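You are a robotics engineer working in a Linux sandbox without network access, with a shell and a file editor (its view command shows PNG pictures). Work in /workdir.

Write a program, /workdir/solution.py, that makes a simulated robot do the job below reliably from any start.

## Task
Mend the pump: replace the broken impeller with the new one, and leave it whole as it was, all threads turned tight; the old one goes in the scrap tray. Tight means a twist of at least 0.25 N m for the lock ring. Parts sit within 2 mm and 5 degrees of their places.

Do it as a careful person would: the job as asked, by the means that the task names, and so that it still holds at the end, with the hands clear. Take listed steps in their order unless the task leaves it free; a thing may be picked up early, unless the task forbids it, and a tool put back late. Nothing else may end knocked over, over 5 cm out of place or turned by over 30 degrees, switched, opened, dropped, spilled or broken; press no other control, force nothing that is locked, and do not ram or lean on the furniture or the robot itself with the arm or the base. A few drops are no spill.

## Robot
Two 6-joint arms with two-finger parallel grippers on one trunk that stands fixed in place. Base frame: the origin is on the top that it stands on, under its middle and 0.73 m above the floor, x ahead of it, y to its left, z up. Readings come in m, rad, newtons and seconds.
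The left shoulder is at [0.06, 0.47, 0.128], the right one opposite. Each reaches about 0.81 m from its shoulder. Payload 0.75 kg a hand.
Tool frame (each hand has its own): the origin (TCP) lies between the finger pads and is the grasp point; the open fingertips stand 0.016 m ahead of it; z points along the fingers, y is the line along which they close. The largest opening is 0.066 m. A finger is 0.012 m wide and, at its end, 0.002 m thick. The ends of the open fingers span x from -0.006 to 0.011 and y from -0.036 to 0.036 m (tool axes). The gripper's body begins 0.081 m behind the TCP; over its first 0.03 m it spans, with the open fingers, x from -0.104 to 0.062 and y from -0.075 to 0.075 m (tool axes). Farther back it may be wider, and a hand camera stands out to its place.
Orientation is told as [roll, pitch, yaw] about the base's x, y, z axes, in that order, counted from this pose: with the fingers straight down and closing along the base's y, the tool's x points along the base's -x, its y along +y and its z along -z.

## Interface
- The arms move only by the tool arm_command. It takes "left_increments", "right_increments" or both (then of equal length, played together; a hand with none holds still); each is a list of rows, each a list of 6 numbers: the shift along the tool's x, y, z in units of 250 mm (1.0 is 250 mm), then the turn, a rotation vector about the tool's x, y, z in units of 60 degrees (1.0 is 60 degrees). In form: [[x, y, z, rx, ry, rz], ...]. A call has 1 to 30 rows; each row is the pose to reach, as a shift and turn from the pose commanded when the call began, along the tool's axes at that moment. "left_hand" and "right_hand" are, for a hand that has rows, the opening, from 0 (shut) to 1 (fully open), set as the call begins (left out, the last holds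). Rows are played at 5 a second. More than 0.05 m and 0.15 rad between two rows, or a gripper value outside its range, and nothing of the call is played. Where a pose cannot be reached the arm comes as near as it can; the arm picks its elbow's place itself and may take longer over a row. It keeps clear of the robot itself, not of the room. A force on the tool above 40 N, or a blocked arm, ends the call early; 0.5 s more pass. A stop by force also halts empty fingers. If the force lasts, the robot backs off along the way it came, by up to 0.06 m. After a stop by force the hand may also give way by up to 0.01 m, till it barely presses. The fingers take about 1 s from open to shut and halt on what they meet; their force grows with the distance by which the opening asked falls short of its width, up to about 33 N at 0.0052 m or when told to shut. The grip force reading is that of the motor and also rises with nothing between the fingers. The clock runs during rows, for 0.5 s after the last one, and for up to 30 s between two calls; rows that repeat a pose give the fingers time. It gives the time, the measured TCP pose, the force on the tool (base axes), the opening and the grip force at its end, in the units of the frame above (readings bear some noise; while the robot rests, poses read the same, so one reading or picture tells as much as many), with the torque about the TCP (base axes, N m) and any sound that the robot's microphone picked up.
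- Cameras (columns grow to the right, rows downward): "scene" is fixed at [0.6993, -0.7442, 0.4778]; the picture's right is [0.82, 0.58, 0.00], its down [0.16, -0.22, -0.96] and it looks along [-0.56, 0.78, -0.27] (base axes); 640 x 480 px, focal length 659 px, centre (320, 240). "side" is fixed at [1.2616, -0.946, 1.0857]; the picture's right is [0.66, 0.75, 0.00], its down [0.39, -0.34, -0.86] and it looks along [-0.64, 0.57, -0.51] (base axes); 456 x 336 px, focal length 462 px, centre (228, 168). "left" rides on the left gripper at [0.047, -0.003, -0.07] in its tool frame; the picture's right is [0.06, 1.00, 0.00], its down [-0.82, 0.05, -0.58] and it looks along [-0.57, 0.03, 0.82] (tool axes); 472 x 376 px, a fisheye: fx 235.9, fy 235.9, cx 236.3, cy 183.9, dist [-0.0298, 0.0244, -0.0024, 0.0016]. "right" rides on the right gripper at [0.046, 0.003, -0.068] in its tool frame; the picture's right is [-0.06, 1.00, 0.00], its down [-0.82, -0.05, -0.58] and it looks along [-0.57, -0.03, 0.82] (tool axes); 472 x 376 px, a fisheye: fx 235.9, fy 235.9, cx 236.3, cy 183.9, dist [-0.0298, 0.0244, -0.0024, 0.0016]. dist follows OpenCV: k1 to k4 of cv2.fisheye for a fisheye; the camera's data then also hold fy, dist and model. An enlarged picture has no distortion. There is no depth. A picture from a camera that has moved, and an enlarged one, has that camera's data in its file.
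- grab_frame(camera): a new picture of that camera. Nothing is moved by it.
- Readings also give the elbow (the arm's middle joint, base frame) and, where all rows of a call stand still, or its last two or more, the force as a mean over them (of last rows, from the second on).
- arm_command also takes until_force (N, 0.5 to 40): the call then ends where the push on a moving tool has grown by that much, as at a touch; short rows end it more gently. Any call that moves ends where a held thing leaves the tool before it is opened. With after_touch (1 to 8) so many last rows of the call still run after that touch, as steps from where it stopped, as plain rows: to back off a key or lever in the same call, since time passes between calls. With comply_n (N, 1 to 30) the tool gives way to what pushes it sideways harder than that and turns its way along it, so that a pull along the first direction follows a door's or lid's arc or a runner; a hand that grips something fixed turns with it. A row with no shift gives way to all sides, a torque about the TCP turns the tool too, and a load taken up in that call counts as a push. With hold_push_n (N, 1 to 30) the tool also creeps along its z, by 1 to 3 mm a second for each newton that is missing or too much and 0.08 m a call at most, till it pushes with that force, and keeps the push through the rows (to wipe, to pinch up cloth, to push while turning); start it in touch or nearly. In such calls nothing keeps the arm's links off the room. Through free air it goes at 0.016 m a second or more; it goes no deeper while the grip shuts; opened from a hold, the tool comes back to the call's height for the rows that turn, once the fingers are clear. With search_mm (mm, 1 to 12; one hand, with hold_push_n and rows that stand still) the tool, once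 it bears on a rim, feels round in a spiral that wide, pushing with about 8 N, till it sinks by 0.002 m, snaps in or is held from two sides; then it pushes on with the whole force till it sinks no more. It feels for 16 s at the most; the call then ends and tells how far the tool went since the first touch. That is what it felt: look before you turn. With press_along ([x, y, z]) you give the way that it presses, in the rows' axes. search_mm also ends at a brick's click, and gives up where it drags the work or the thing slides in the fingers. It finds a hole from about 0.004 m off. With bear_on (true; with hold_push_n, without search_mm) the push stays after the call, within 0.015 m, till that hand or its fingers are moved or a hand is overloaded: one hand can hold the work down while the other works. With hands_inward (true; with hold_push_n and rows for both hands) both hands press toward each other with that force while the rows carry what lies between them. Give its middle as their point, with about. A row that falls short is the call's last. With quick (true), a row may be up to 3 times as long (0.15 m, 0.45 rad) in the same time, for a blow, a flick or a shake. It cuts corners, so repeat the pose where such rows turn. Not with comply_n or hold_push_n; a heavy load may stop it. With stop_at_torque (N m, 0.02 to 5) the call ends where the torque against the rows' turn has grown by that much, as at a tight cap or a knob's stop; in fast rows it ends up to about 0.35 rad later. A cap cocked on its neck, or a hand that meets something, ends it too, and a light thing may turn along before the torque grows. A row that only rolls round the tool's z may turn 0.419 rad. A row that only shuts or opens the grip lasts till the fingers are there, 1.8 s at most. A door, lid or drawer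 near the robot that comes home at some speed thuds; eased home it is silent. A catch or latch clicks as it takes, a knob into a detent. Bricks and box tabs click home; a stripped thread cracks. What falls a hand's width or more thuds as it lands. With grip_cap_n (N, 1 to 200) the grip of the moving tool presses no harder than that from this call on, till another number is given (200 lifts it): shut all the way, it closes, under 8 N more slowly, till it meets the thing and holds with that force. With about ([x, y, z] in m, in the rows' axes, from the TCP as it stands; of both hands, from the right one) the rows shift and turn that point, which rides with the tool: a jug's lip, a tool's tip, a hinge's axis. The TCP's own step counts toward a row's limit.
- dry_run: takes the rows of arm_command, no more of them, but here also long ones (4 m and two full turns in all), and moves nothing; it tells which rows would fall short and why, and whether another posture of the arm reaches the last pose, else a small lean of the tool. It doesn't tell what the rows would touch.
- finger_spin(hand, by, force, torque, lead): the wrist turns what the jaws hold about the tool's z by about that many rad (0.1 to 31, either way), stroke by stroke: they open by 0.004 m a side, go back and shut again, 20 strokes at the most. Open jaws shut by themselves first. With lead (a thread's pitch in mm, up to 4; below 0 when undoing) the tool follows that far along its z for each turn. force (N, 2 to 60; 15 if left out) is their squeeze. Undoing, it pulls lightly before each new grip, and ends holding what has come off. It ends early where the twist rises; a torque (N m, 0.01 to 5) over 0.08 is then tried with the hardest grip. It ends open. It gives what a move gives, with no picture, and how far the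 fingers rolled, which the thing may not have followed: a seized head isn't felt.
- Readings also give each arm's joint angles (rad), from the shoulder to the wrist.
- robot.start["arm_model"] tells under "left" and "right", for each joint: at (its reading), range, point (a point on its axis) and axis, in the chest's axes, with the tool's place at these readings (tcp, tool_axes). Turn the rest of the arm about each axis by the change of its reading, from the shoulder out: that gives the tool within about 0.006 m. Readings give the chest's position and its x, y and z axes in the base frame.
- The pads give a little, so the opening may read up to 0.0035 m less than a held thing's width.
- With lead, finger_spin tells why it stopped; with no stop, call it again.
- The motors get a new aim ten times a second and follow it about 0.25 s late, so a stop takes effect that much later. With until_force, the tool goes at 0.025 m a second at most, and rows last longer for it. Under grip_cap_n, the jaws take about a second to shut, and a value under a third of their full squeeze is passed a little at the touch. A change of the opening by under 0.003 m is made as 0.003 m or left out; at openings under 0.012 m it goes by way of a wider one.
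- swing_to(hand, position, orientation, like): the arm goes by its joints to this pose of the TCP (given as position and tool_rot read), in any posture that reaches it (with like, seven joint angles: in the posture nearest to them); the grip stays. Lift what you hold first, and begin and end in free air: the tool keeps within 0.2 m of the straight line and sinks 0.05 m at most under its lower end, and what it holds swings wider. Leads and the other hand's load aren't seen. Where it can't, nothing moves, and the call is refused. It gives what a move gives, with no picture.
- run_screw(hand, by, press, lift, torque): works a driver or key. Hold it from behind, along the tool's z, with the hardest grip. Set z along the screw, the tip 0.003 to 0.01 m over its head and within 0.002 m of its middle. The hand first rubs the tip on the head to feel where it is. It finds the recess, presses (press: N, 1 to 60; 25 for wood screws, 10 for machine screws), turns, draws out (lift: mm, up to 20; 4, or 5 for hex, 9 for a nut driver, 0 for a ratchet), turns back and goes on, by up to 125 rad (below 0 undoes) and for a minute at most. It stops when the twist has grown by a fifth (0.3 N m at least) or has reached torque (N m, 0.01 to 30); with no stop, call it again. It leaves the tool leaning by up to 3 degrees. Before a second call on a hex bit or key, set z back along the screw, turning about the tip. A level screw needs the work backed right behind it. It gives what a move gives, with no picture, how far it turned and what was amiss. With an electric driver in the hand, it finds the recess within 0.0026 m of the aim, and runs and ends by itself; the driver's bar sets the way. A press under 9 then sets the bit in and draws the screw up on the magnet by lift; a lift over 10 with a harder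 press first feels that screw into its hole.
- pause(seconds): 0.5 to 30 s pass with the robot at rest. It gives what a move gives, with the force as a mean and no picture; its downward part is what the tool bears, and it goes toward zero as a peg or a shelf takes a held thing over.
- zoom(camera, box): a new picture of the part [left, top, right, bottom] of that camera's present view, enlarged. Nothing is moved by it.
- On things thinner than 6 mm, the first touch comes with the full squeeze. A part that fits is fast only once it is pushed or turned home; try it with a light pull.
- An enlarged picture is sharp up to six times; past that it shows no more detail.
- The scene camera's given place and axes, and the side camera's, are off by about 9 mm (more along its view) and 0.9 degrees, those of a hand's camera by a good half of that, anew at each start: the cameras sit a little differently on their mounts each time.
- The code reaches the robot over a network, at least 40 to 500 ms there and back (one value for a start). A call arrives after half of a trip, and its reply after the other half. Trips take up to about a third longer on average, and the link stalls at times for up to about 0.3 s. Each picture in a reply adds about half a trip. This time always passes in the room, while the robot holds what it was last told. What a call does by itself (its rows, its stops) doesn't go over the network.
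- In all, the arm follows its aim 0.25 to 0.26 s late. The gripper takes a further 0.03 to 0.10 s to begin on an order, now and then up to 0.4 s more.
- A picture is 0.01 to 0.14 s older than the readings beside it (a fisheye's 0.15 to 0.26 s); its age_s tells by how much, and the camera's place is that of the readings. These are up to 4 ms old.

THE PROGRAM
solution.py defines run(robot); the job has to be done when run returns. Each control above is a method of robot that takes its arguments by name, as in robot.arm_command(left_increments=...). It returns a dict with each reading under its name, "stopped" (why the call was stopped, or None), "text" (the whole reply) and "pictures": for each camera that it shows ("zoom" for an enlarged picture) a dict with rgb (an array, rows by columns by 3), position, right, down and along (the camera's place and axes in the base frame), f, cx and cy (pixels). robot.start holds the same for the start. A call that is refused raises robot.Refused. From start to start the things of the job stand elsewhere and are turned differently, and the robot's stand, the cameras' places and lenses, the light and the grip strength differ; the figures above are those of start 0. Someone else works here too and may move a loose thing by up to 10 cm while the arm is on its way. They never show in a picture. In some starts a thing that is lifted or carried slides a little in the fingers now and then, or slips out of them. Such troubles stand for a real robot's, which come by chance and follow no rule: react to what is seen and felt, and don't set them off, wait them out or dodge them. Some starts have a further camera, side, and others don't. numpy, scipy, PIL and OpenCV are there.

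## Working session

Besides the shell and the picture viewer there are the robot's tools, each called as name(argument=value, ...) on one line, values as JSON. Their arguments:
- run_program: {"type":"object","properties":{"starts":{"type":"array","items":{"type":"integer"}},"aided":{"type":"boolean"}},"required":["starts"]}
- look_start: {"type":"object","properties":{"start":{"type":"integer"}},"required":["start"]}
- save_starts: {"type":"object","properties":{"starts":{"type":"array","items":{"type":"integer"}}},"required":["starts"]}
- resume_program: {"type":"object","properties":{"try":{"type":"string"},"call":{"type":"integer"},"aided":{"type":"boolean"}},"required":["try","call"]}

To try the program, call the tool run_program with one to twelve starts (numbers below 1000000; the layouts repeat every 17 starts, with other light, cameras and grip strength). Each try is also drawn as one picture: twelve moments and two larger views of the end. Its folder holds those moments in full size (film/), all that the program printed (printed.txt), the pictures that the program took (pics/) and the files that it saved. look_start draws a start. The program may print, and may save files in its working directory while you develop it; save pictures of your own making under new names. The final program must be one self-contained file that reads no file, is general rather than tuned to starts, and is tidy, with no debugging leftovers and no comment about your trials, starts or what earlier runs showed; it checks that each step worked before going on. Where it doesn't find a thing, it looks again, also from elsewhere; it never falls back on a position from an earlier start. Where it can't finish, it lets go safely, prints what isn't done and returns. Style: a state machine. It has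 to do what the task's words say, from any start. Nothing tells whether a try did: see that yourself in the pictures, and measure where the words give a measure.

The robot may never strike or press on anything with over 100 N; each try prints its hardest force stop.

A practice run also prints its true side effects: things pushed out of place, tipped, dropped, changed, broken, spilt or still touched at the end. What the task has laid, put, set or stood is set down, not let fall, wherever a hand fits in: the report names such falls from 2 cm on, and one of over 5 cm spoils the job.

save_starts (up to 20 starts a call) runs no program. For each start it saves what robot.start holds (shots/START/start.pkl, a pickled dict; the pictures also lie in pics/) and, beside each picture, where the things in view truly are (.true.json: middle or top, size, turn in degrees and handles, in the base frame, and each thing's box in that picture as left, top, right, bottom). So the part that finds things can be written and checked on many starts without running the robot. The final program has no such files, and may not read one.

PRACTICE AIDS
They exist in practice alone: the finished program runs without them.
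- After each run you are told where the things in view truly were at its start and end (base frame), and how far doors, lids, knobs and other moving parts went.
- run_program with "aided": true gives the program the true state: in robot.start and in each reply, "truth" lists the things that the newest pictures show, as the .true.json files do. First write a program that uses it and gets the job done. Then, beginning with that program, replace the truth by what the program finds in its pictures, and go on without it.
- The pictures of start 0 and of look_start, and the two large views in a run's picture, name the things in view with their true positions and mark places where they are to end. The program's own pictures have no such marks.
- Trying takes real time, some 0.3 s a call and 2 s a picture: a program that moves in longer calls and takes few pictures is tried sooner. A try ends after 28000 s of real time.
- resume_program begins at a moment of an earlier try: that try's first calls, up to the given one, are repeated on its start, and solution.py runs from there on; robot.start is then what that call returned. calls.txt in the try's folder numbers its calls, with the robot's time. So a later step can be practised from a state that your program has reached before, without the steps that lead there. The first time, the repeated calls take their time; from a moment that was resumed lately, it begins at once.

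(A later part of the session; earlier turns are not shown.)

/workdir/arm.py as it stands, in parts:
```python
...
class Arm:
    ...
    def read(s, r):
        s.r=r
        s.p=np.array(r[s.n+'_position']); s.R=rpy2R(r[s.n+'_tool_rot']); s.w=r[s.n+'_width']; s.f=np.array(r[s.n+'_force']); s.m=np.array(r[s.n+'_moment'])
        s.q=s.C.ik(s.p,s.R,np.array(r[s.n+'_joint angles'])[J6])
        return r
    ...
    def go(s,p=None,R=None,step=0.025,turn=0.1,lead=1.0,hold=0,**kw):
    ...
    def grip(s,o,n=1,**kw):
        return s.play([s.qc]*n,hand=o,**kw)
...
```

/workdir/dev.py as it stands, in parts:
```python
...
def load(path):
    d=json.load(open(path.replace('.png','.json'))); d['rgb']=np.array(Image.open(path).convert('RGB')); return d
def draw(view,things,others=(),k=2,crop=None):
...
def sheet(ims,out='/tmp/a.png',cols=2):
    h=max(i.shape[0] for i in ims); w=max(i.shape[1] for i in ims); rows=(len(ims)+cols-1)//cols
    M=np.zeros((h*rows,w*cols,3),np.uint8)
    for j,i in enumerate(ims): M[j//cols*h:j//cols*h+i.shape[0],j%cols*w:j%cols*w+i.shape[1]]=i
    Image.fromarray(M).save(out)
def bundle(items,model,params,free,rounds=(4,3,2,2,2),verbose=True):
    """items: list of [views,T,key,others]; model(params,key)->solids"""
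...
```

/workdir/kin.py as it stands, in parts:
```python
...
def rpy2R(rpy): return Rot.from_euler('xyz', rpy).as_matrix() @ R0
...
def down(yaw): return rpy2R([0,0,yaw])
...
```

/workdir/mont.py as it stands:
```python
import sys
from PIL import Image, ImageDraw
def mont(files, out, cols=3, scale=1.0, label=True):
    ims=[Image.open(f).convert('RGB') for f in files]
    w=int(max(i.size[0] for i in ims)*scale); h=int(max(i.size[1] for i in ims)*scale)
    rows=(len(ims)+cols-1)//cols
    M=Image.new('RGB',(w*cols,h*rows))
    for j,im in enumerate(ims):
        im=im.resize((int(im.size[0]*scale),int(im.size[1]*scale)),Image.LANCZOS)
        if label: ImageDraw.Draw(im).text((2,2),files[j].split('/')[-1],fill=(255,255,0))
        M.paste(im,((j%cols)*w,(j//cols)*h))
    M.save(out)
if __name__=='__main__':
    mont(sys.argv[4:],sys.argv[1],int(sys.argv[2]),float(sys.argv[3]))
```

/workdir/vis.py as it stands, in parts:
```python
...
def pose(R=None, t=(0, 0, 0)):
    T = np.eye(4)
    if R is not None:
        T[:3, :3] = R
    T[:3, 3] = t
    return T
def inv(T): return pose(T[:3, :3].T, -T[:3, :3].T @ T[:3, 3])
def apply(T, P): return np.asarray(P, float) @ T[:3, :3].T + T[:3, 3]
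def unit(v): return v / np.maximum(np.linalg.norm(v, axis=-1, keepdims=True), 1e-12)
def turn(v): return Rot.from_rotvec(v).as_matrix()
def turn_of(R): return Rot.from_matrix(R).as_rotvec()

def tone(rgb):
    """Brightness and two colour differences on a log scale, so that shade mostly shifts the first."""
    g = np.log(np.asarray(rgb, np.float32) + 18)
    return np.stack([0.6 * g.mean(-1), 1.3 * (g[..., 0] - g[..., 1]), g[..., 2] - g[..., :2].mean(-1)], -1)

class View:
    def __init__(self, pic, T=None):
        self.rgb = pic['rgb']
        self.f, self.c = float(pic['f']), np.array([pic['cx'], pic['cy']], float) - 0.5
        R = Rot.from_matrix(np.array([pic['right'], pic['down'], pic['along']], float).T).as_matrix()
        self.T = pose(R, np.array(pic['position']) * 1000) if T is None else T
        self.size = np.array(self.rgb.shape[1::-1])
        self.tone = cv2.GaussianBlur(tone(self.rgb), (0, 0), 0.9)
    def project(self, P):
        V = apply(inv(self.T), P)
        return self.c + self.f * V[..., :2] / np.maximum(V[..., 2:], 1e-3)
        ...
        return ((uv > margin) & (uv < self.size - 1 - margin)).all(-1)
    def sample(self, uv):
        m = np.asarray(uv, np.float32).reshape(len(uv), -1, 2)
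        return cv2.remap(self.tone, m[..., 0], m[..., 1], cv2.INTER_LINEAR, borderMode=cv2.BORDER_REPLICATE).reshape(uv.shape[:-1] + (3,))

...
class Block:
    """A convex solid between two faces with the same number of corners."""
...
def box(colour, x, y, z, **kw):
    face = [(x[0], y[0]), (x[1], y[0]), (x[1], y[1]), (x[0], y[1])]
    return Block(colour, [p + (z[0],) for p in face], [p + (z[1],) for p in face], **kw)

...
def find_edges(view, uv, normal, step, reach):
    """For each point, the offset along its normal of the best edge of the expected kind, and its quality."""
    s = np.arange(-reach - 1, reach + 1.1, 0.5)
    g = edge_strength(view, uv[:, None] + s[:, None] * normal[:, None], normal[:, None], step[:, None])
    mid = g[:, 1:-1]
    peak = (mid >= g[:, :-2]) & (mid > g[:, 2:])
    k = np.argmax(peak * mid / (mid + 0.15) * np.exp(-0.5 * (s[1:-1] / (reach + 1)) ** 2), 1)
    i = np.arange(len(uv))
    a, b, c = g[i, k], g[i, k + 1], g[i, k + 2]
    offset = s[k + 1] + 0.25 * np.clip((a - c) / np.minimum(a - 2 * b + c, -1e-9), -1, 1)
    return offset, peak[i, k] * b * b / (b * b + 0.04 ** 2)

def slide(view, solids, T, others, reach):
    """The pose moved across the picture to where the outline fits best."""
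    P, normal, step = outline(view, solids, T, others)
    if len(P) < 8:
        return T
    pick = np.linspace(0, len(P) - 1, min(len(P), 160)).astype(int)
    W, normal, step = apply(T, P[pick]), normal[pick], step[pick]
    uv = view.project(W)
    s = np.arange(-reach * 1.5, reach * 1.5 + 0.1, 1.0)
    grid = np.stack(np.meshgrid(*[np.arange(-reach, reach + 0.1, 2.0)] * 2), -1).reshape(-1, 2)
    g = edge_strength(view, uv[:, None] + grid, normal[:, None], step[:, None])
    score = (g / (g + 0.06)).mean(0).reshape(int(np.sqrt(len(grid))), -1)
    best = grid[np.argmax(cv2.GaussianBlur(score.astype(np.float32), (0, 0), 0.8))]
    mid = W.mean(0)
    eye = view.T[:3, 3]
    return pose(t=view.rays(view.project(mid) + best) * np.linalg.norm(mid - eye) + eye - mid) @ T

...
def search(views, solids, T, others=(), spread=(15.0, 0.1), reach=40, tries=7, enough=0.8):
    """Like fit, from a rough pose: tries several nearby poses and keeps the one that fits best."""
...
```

View /tmp/a.png

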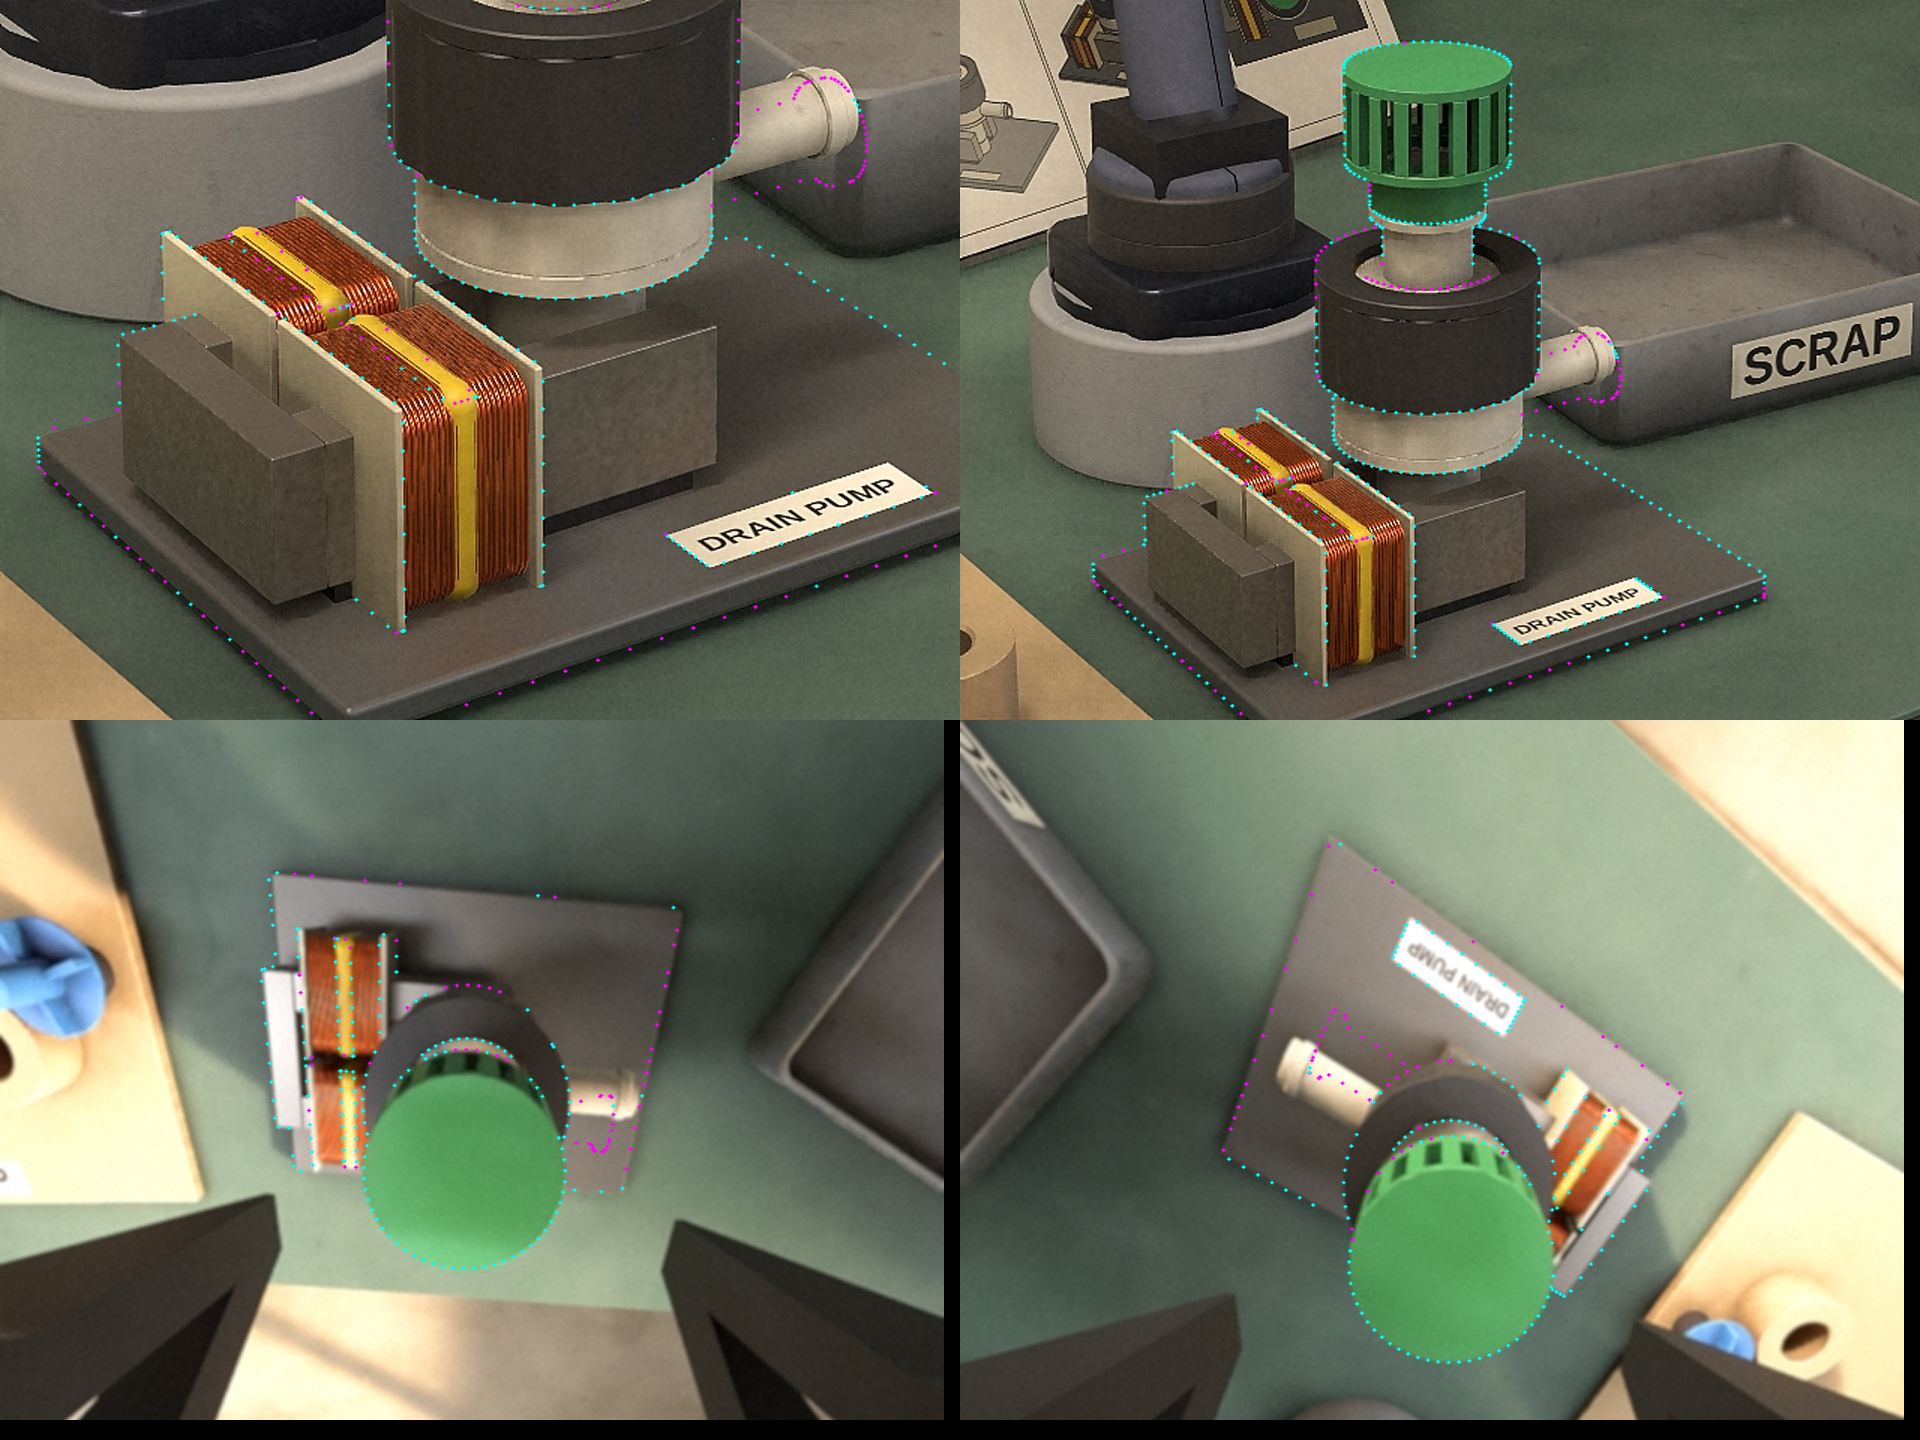

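```bash
cd /workdir; cat > e5.py <<'EOF'
import pickle
def sbox(robot,P,half):
    c=robot.start['pictures']['scene']; d=np.array(P)-c['position']; z=d@c['along']; u=c['cx']+c['f']*(d@c['right'])/z; v=c['cy']+c['f']*(d@c['down'])/z; h=c['f']*half/z
    return [int(max(0,u-h*4/3)),int(max(0,v-h)),int(min(640,u+h*4/3)),int(min(480,v+h))]
def run(robot):
    A=Arm(robot,'right'); log=[]
    def snap(cam,box):
        r=robot.zoom(camera=cam,box=box); log.append(dict(cam=cam,pic=r['pictures']['zoom'],p=A.p,R=A.R,w=A.w))
    A.go([0.33,-0.40,0.27],down(0))
    for y in (0,0.8,1.57):
        A.go([0.33,-0.40,0.27],down(y),hold=2)
        snap('scene',sbox(robot,A.p+[0,0,0.025],0.06))
    A.go([0.15,-0.22,0.2],down(1.2))
    for o in (1,0.66,0.35,0.1):
        A.grip(o,n=3)
        snap('right',[116,80,356,280])
    pickle.dump(log,open('log.pkl','wb'))
EOF
cat kin.py arm.py e5.py > solution.py
```

```text
(no output)
```

run_program(starts=[1])

```text
start 1: the program ran to its end; ended at 17 s after 16 calls; force stops 0; side effects: none; picture: runs/007_start1/film.png
truly, at the start (base frame, m): new impeller middle [0.213, -0.203, 0.041], turned -171.0 degrees; pump cover middle [0.185, 0.0, 0.105], turned 90.0 degrees; slip ring middle [0.185, 0.0, 0.09], turned 90.0 degrees; lock ring middle [0.185, 0.0, 0.082], turned 90.0 degrees; inlet strainer middle [0.185, 0.0, 0.133], turned 90.0 degrees; scrap tray top [0.175, 0.294, 0.004], turned 90.0 degrees; scrap tray middle [0.175, 0.294, 0.018], turned 90.0 degrees; pump body middle [0.185, 0.0, 0.038], turned 90.0 degrees
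truly, at the end (base frame, m): new impeller middle [0.213, -0.203, 0.041], turned -171.0 degrees; pump cover middle [0.185, 0.0, 0.105], turned 90.0 degrees; slip ring middle [0.185, 0.0, 0.09], turned 90.0 degrees; lock ring middle [0.185, 0.0, 0.082], turned 90.0 degrees; inlet strainer middle [0.185, 0.0, 0.133], turned 90.0 degrees; scrap tray top [0.175, 0.294, 0.004], turned 90.0 degrees; pump parts board middle [0.078, -0.234, 0.019], turned 92.0 degrees; pump body middle [0.185, 0.0, 0.038], turned 90.0 degrees; scrap tray middle [0.175, 0.294, 0.018], turned 90.0 degrees
```

```bash
cd /workdir; python3 mont.py /tmp/a.png 3 1 $(ls runs/007*/pics/*zoom.png | head -6)
```

```text
(no output)
```

View /tmp/a.png

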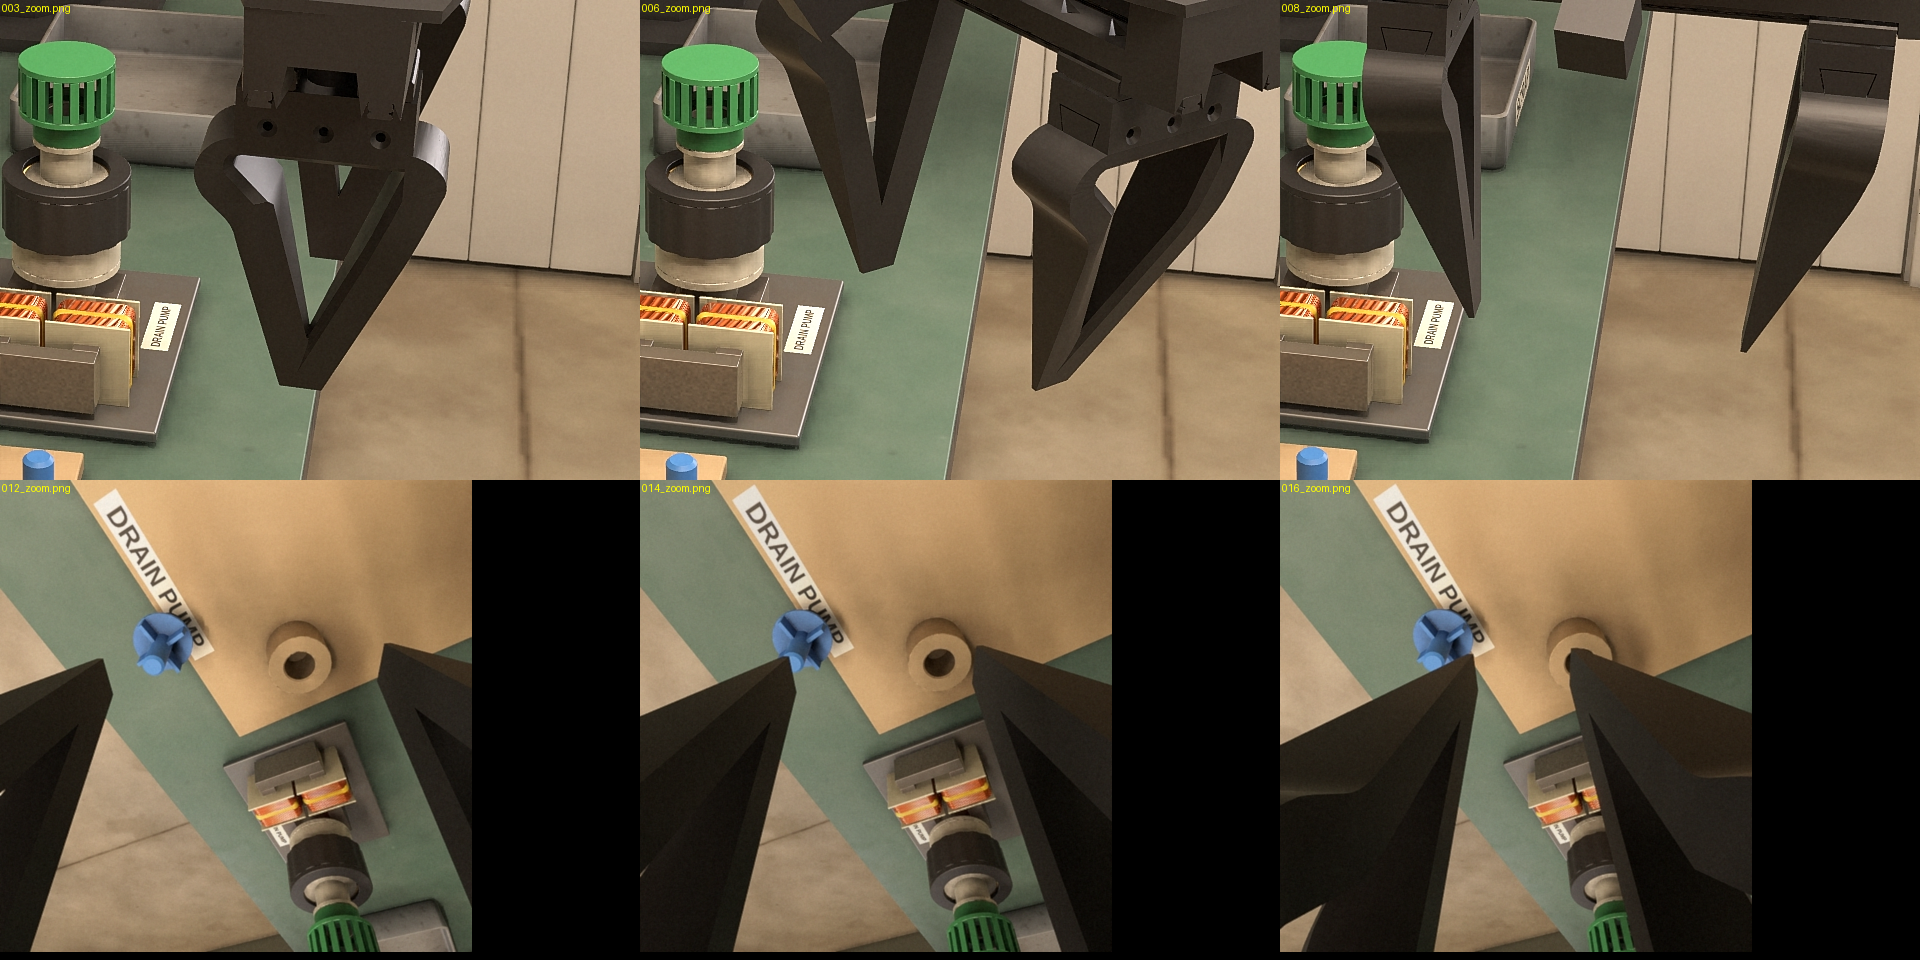

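```bash
cd /workdir; cat >> geo.py <<'EOF'
DARK=(48,44,42)
F=dict(xa=-6,xb=6,t0=2,xc=-22,xd=24,t1=16,yo=0,yi=0)
def fingers(p,w,n=None):
    g=p.get; S=[]
    for s in (1,-1):
        y=w/2+g('yo')
        tip=[(g('xa'),s*y,16),(g('xb'),s*y,16),(g('xb'),s*(y+g('t0')),16),(g('xa'),s*(y+g('t0')),16)]
        base=[(g('xc'),s*(y+g('yi')),-28),(g('xd'),s*(y+g('yi')),-28),(g('xd'),s*(y+g('t1')),-28),(g('xc'),s*(y+g('t1')),-28)]
        S+=[Block(DARK,tip,base,count=14),box(DARK,(-34,34),tuple(sorted((s*(y-0.5),s*(y+22)))),(-60,-27.9),use=False)]
    return S
EOF
cat > /tmp/t2.py <<'EOF'
import sys; sys.path.insert(0,'/workdir')
from dev import *; from geo import *; from kin import rpy2R
import pickle,vis
vis.BENCH=(150,140,120)
L=pickle.load(open('runs/007_start1/log.pkl','rb')); items=[]
for l in L:
    v=View(l['pic']); T0=pose(l['R'],l['p']*1000); w=l['w']*1000
    T,sh=search([v],fingers(F,w),T0,spread=(8,0.04),reach=100 if l['cam']=='scene' else 30,tries=3); d=inv(T0)@T
    print(l['cam'],w,d[:3,3],np.degrees(turn_of(d[:3,:3])),sh); items.append([[v],T,w,(),T0])
its=[i[:4] for i in items]
p=bundle(its,fingers,F,list(F),rounds=(10,8,6,5,4,3,2,2))
for it,i in zip(its,items):
    d=inv(i[4])@it[1]; print(d[:3,3],np.degrees(turn_of(d[:3,:3])))
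sheet([draw(it[0][0],[(fingers(p,it[2]),it[1])],k=1) for it in its[:6]],cols=3)
EOF
python3 /tmp/t2.py
```

```text
scene 65.9 [  2.     8.12 -14.44] [-0.26  2.16 -0.48] 0.6017168164253235
scene 65.9 [ -3.34   2.94 -15.89] [-1.07 -1.35 -2.32] 0.32813960313796997
scene 65.9 [  4.01  -3.5  -20.19] [-0.32 -2.    1.51] 0.4716462790966034
right 65.9 [ 3.06  3.52 -2.69] [ 3.56 -1.5  -1.67] 0.47834405303001404
right 44.2 [ 0.35  1.07 -0.03] [-0.08  0.16  0.23] 0.28151562809944153
right 23.0 [ 3.9   0.07 -2.07] [-4.91 -0.8   1.73] 0.5536239743232727
right 6.1000000000000005 [ 1.68  1.66 -0.46] [0.24 0.07 0.17] 0.5111883282661438Traceback (most recent call last):
  File "/tmp/t2.py", line 11, in <module>
    p=bundle(its,fingers,F,list(F),rounds=(10,8,6,5,4,3,2,2))
  File "/workdir/dev.py", line 29, in bundle
    P,n,st,idx=outline(v,S,T,others,True); W=apply(T,P); uv=v.project(W); off,q=find_edges(v,uv,n,st,reach)
                                                                                ~~~~~~~~~~^^^^^^^^^^^^^^^^^
  File "/workdir/vis.py", line 150, in find_edges
    g = edge_strength(view, uv[:, None] + s[:, None] * normal[:, None], normal[:, None], step[:, None])
  File "/workdir/vis.py", line 143, in edge_strength
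    g = view.sample(uv + 1.3 * normal) - view.sample(uv - 1.3 * normal)
        ~~~~~~~~~~~^^^^^^^^^^^^^^^^^^^
  File "/workdir/vis.py", line 40, in sample
    m = np.asarray(uv, np.float32).reshape(len(uv), -1, 2)
ValueError: cannot reshape array of size 0 into shape (0,newaxis,2)
```

View /tmp/a.png

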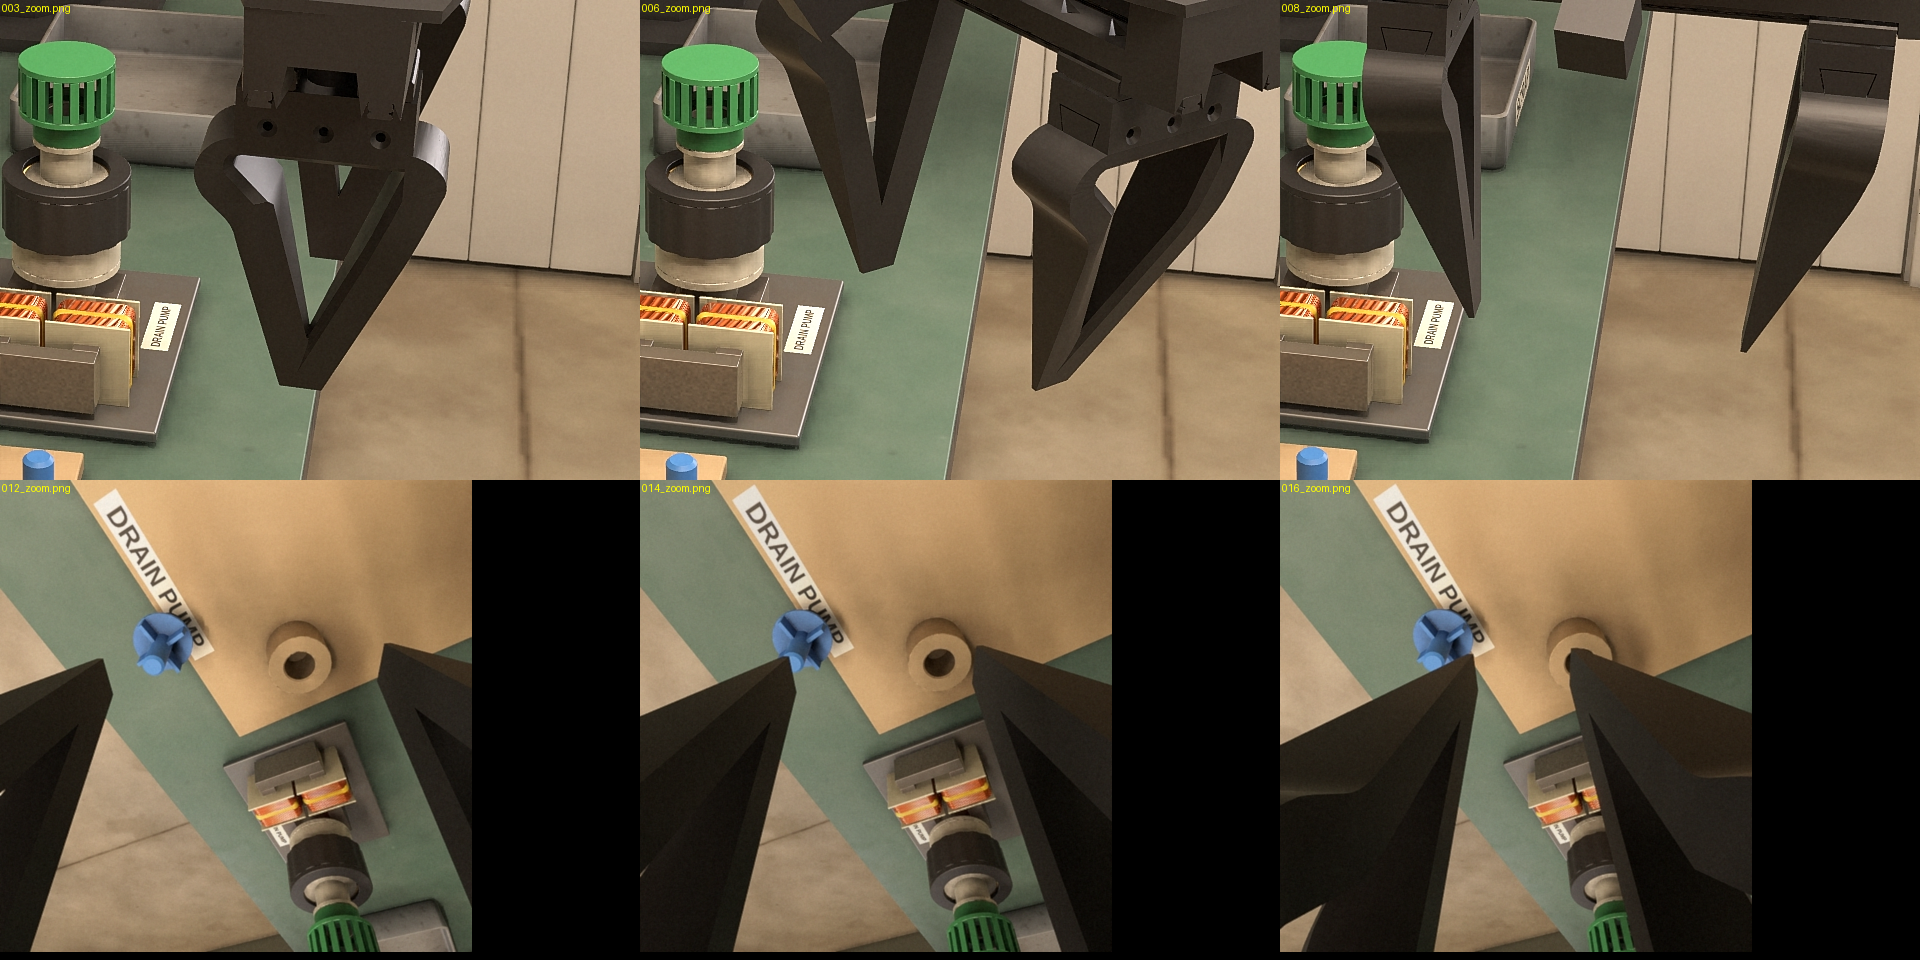

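```bash
cd /workdir; cat > /tmp/t2.py <<'EOF'
import sys; sys.path.insert(0,'/workdir')
from dev import *; from geo import *; from kin import rpy2R
import pickle,vis
from scipy.optimize import least_squares
vis.BENCH=(150,140,120)
L=pickle.load(open('runs/007_start1/log.pkl','rb'))
V=[View(l['pic']) for l in L]; T0=[pose(l['R'],l['p']*1000) for l in L]; Wd=[l['w']*1000 for l in L]
def corner(p,w,s,k,base):
    g=p.get; y=w/2+g('yo')
    if base: return np.array([(g('xc'),s*(y+g('yi')),-28),(g('xd'),s*(y+g('yi')),-28),(g('xd'),s*(y+g('t1')),-28),(g('xc'),s*(y+g('t1')),-28)][k])
    return np.array([(g('xa'),s*y,16),(g('xb'),s*y,16),(g('xb'),s*(y+g('t0')),16),(g('xa'),s*(y+g('t0')),16)][k])
pts=[(0,-1,2,(279,385)),(0,-1,3,(321,390)),(1,1,1,(224,273)),(1,1,0,(254,265)),(1,-1,2,(397,390)),(1,-1,3,(427,380)),(2,1,1,(194,318)),(2,-1,1,(461,351)),(2,-1,2,(467,352)),
 (3,-1,0,(113,213)),(3,-1,1,(103,179)),(3,1,0,(378,199)),(3,1,1,(384,165)),(5,-1,0,(198,208)),(5,-1,1,(194,175)),(5,1,0,(290,204)),(5,1,1,(292,169))]
lines=[(0,-1,1,(233,226)),(0,-1,3,(400,262)),(2,-1,2,(578,202)),(2,1,2,(120,178)),(3,-1,0,(31,470)),(3,1,0,(471,425)),(3,-1,2,(0,226)),(3,1,2,(471,192)),(5,-1,0,(154,470)),(5,1,0,(369,470)),(5,-1,2,(0,266)),(5,1,2,(471,234))]
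names=list(F)
def Ts(v): return [T0[i]@pose(turn(v[k*6+3:k*6+6]),v[k*6:k*6+3]) for i,k in enumerate([0,1,2,3,3,3,3])]
def res(v):
    p=dict(zip(names,v[24:])); T=Ts(v); r=[]
    for i,s,k,u in pts: r+=list(V[i].project(apply(T[i],corner(p,Wd[i],s,k,0)))-u)
    for i,s,k,u in lines:
        a,b=[V[i].project(apply(T[i],corner(p,Wd[i],s,k,z))) for z in (0,1)]; d=unit(b-a); r.append(d[0]*(u[1]-a[1])-d[1]*(u[0]-a[0]))
    return np.r_[r,v[:18]/np.tile([15,15,15,.04,.04,.04],3),v[18:24]/[3,3,3,.005,.005,.005],(p['xa']+6)/0.1,p['yi']/1,p['yo']/1]
r=least_squares(res,np.r_[np.zeros(24),list(F.values())]); print(r.fun.round(0)); print(r.x[:24].reshape(4,6)); p=dict(zip(names,r.x[24:].round(1))); print({k:float(v) for k,v in p.items()})
its=[[[V[i]],T,Wd[i],()] for i,T in enumerate(Ts(r.x))]
p=bundle(its,fingers,p,[k for k in F if k!='xa'],rounds=(5,4,3,2,2))
for it,T in zip(its,T0):
    d=inv(T)@it[1]; print(d[:3,3],np.degrees(turn_of(d[:3,:3])))
sheet([draw(it[0][0],[(fingers(p,it[2]),it[1])],k=1) for it in its[:6]],cols=3,out='/tmp/b.png')
EOF
python3 /tmp/t2.py
```

```text
[ 1.  2. -1. -1.  1.  0. -1. -0.  0. -0. -0. -0.  0.  0.  2.  0. -2. -1.  1.  1.  2.  2. -1.  1. -1.  1. -1.  1. -1.  0.  2. -0.  1.  1. -1.  0. -0.  0.  2.  3. -5.  4. -2. -3.  3. -0.  0. -1. -2.
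 -2. -2.  1.  0. -0. -1. -0.  0.  1.  0. -0. -1. -0.  1.  1.  1.  1. -0.  1.  1.  1.  0.  5.  1.]
[[  2.27 -12.98 -27.79  -0.09  -0.08   0.03]
 [  3.96  -4.35 -20.7   -0.02   0.     0.04]
 [  2.21  -3.55 -18.27  -0.01   0.06   0.03]
 [  4.29   1.95  -0.42   0.01   0.     0.01]]
{'xa': -6.0, 'xb': 3.3, 't0': 0.6, 'xc': -24.1, 'xd': 11.0, 't1': 22.3, 'yo': 0.6, 'yi': 5.4}Traceback (most recent call last):
  File "/tmp/t2.py", line 25, in <module>
    p=bundle(its,fingers,p,[k for k in F if k!='xa'],rounds=(5,4,3,2,2))
  File "/workdir/dev.py", line 29, in bundle
    P,n,st,idx=outline(v,S,T,others,True); W=apply(T,P); uv=v.project(W); off,q=find_edges(v,uv,n,st,reach)
                                                                                ~~~~~~~~~~^^^^^^^^^^^^^^^^^
  File "/workdir/vis.py", line 150, in find_edges
    g = edge_strength(view, uv[:, None] + s[:, None] * normal[:, None], normal[:, None], step[:, None])
  File "/workdir/vis.py", line 143, in edge_strength
    g = view.sample(uv + 1.3 * normal) - view.sample(uv - 1.3 * normal)
        ~~~~~~~~~~~^^^^^^^^^^^^^^^^^^^
  File "/workdir/vis.py", line 40, in sample
    m = np.asarray(uv, np.float32).reshape(len(uv), -1, 2)
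ValueError: cannot reshape array of size 0 into shape (0,newaxis,2)
```

```bash
cd /workdir; python3 - <<'EOF'
s=open('geo.py').read()
s=s.replace("S+=[Block(DARK,tip,base,count=14),box(DARK,(-34,34),tuple(sorted((s*(y-0.5),s*(y+22)))),(-60,-27.9),use=False)]","S+=[Block(DARK,tip,base,count=14),Block(DARK,np.array(base)+[0,0,0.2],np.array(base)*[1.6,1,1]+[0,s*3,-28],use=False)]")
s=s.replace("F=dict(xa=-6,xb=6,t0=2,xc=-22,xd=24,t1=16,yo=0,yi=0)","F=dict(xa=-2,xb=7.3,t0=1.5,xc=-20,xd=15,t1=22,yo=0,yi=5)")
open('geo.py','w').write(s)
s=open('/tmp/t2.py').read()
s=s.replace("(p['xa']+6)/0.1,p['yi']/1","(p['xa']+2)/0.1,p['yi']/20")
open('/tmp/t2.py','w').write(s)
EOF
python3 /tmp/t2.py
```

```text
[ 1.  2. -1. -1.  1.  0. -1. -0.  0. -0. -0. -0.  0.  0.  2.  0. -2. -1.  1.  1.  2.  2. -1.  1. -1.  1. -1.  1. -1.  0.  1. -0.  0.  1. -1.  0. -0.  0.  3.  2. -6.  4. -3. -3.  3. -0. -0. -1. -2.
 -2. -2.  1.  0. -0. -1. -0. -0.  1.  0. -0. -1. -0.  2.  1.  0.  1. -0.  1.  0.  1.  0.  0.  0.]
[[ -1.96 -13.52 -27.63  -0.06  -0.08   0.04]
 [  1.93  -6.52 -22.19  -0.02  -0.     0.04]
 [  0.97  -3.77 -19.49  -0.01   0.06   0.03]
 [  0.66   1.93  -1.04   0.01   0.     0.01]]
{'xa': -2.0, 'xb': 7.3, 't0': 0.6, 'xc': -21.2, 'xd': 14.9, 't1': 22.4, 'yo': 0.4, 'yi': 5.9}
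xb=8.17(0.26) t0=1.63(0.23) xc=-18.35(1.23) xd=17.41(1.30) t1=21.07(0.60) yo=0.54(0.34) yi=4.90(0.26)
[ -0.93   0.92 -19.06] [-1.12 -0.5  -1.63]
[ -6.1    2.25 -16.18] [-1.16 -0.22  1.61]
[ -7.88  -2.86 -14.7 ] [-0.57 -1.58  2.81]
[ 0.26  1.42 -1.18] [-0.4   1.43 -0.01]
[-0.71  1.33  1.02] [-0.13  1.32 -0.06]
[-1.72  1.54  3.04] [0.23 1.17 0.27]
[-6.18  1.75 13.27] [ 0.95  0.18 -0.25]
```

View /tmp/b.png

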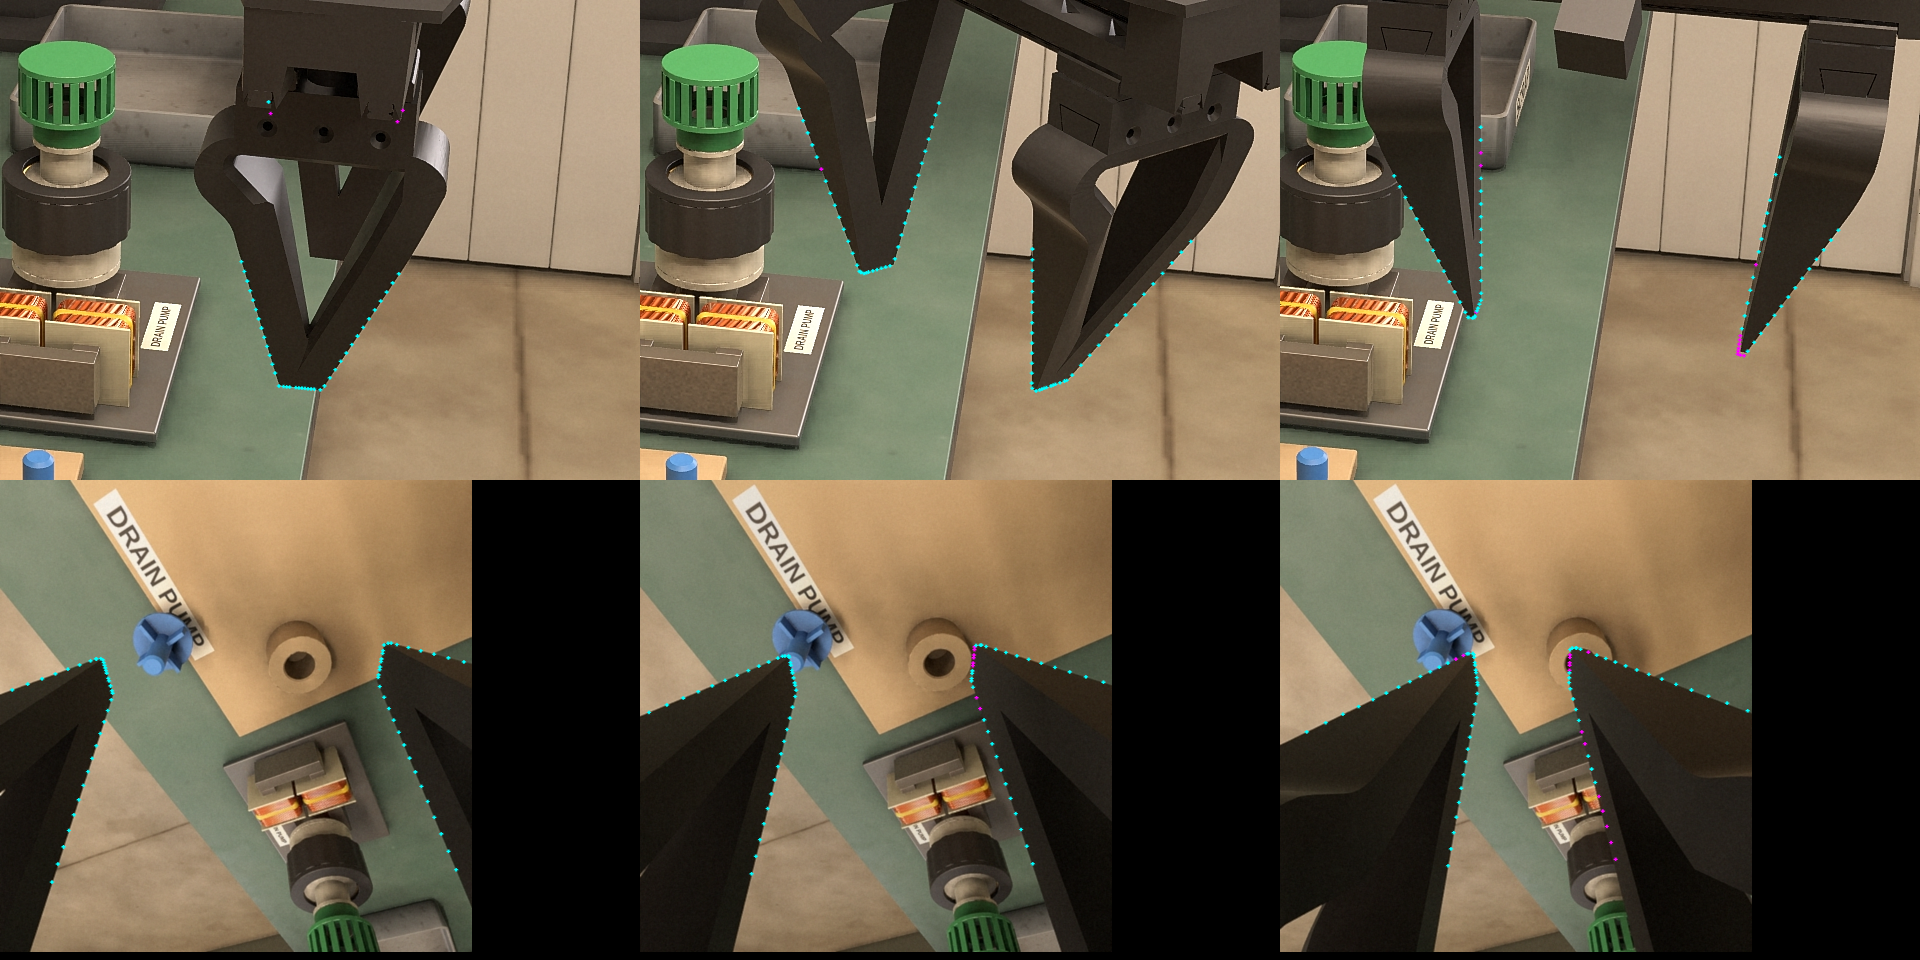

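```bash
cd /workdir; python3 - <<'EOF'
s=open('vis.py').read()
s=s.replace("""        self.tone = cv2.GaussianBlur(tone(self.rgb), (0, 0), 0.9)
""","""        self.smooth = cv2.GaussianBlur(self.rgb.astype(np.float32), (0, 0), 0.9)
        self.tone = tone(self.smooth)
""")
s=s.replace("""    def sample(self, uv):
        m = np.asarray(uv, np.float32).reshape(len(uv), -1, 2)
        return cv2.remap(self.tone, m""","""    def sample(self, uv, raw=False):
        m = np.asarray(uv, np.float32).reshape(len(uv), -1, 2)
        return cv2.remap(self.smooth if raw else self.tone, m""")
old=s[s.index("    a, b, c = g[i, k], g[i, k + 1]"):s.index("def slide")]
new='''    strength = mid[i, k] * peak[i, k]
    fine = np.arange(-2, 2.1, 0.5)
    at = uv[:, None] + (s[k + 1, None] + fine)[..., None] * normal[:, None]
    g = view.sample(at + normal[:, None], True) - view.sample(at - normal[:, None], True)
    g = (g * unit(g[:, 4])[:, None]).sum(-1)
    g = np.maximum(g - 0.6 * g.max(1, keepdims=True), 0) + 1e-9
    return s[k + 1] + g @ fine / g.sum(1), strength ** 2 / (strength ** 2 + 0.04 ** 2)

'''
s=s.replace(old,new)
s+='''
def flatten(pic, toward=(0, 0, 1), f=300.0, size=480):
    """A fisheye picture as a pinhole picture that looks toward a direction in the camera's axes."""
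    z = unit(np.array(toward, float))
    x = unit(np.cross([0, 1, 0], z))
    B = np.array([x, np.cross(z, x), z]).T
    u = (np.arange(size) + 0.5 - size / 2) / f
    V = unit(np.dstack([*np.meshgrid(u, u), np.ones((size, size))])) @ B.T
    a = np.arccos(V[..., 2])
    r = a * (1 + sum(k * a ** (2 * n + 2) for n, k in enumerate(pic['dist']))) / np.maximum(np.sin(a), 1e-9)
    rgb = cv2.remap(pic['rgb'], (pic['cx'] - 0.5 + pic['f'] * r * V[..., 0]).astype(np.float32),
                    (pic['cy'] - 0.5 + pic['fy'] * r * V[..., 1]).astype(np.float32), cv2.INTER_CUBIC)
    right, down, along = B.T @ np.array([pic['right'], pic['down'], pic['along']])
    return dict(rgb=rgb, f=f, cx=size / 2, cy=size / 2, position=pic['position'], right=right, down=down, along=along)
'''
open('vis.py','w').write(s)
EOF
cat > /tmp/t3.py <<'EOF'
import sys; sys.path.insert(0,'/workdir')
from dev import *; from geo import *; from kin import rpy2R
import pickle,vis
vis.BENCH=(150,140,120)
p=dict(xa=-2,xb=8,t0=1.6,xc=-19,xd=17,t1=21,yo=0,yi=5)
L=pickle.load(open('runs/007_start1/log.pkl','rb'))
for l in L[3:]:
    v=View(l['pic']); T0=pose(l['R'],l['p']*1000); T,sh=search([v],fingers(p,l['w']*1000),T0,spread=(4,0.01),reach=30,tries=2); d=inv(T0)@T; print(l['w'],d[:3,3],np.degrees(turn_of(d[:3,:3])),sh)
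D=[]
for k in range(17):
    s=pickle.load(open(f'shots/{k}/start.pkl','rb'))
    for n in ('left','right'):
        v=View(flatten(s['pictures'][n],f=350)); T0=pose(rpy2R(s[n+'_tool_rot']),np.array(s[n+'_position'])*1000)
        T,sh=search([v],fingers(p,s[n+'_width']*1000),T0,spread=(4,0.01),reach=30,tries=2); d=inv(T0)@T
        D.append(np.r_[d[:3,3],np.degrees(turn_of(d[:3,:3])),sh])
D=np.array(D); print(D[::2].mean(0),D[::2].std(0)); print(D[1::2].mean(0),D[1::2].std(0)); print(D[:,6].min(),D[0],D[3])
EOF
python3 /tmp/t3.py
```

```text
0.0659 [ 1.06  1.5  -2.32] [-0.19  0.38  0.08] 0.9821434020996094
0.0442 [ 0.39  1.38 -1.08] [-0.03  0.44 -0.02] 0.8588762283325195
0.023 [ 0.11  1.48 -0.8 ] [ 0.04  0.54 -0.03] 0.8433464765548706
0.0061 [-0.52  1.67  0.75] [ 0.22  0.41 -0.07] 0.794870913028717
[ 1.12  0.61 -0.05  0.2   0.04 -0.1   0.91] [2.85 3.26 2.47 0.17 0.09 0.28 0.18]
[-0.45 -0.34  0.58  0.01  0.09 -0.17  0.91] [3.72 3.41 3.17 0.2  0.12 0.25 0.16]
0.3838106095790863 [-0.46 -2.62  0.41  0.34 -0.1  -0.68  0.65] [ 0.91  1.57 -2.78 -0.11  0.31  0.12  0.99]
```

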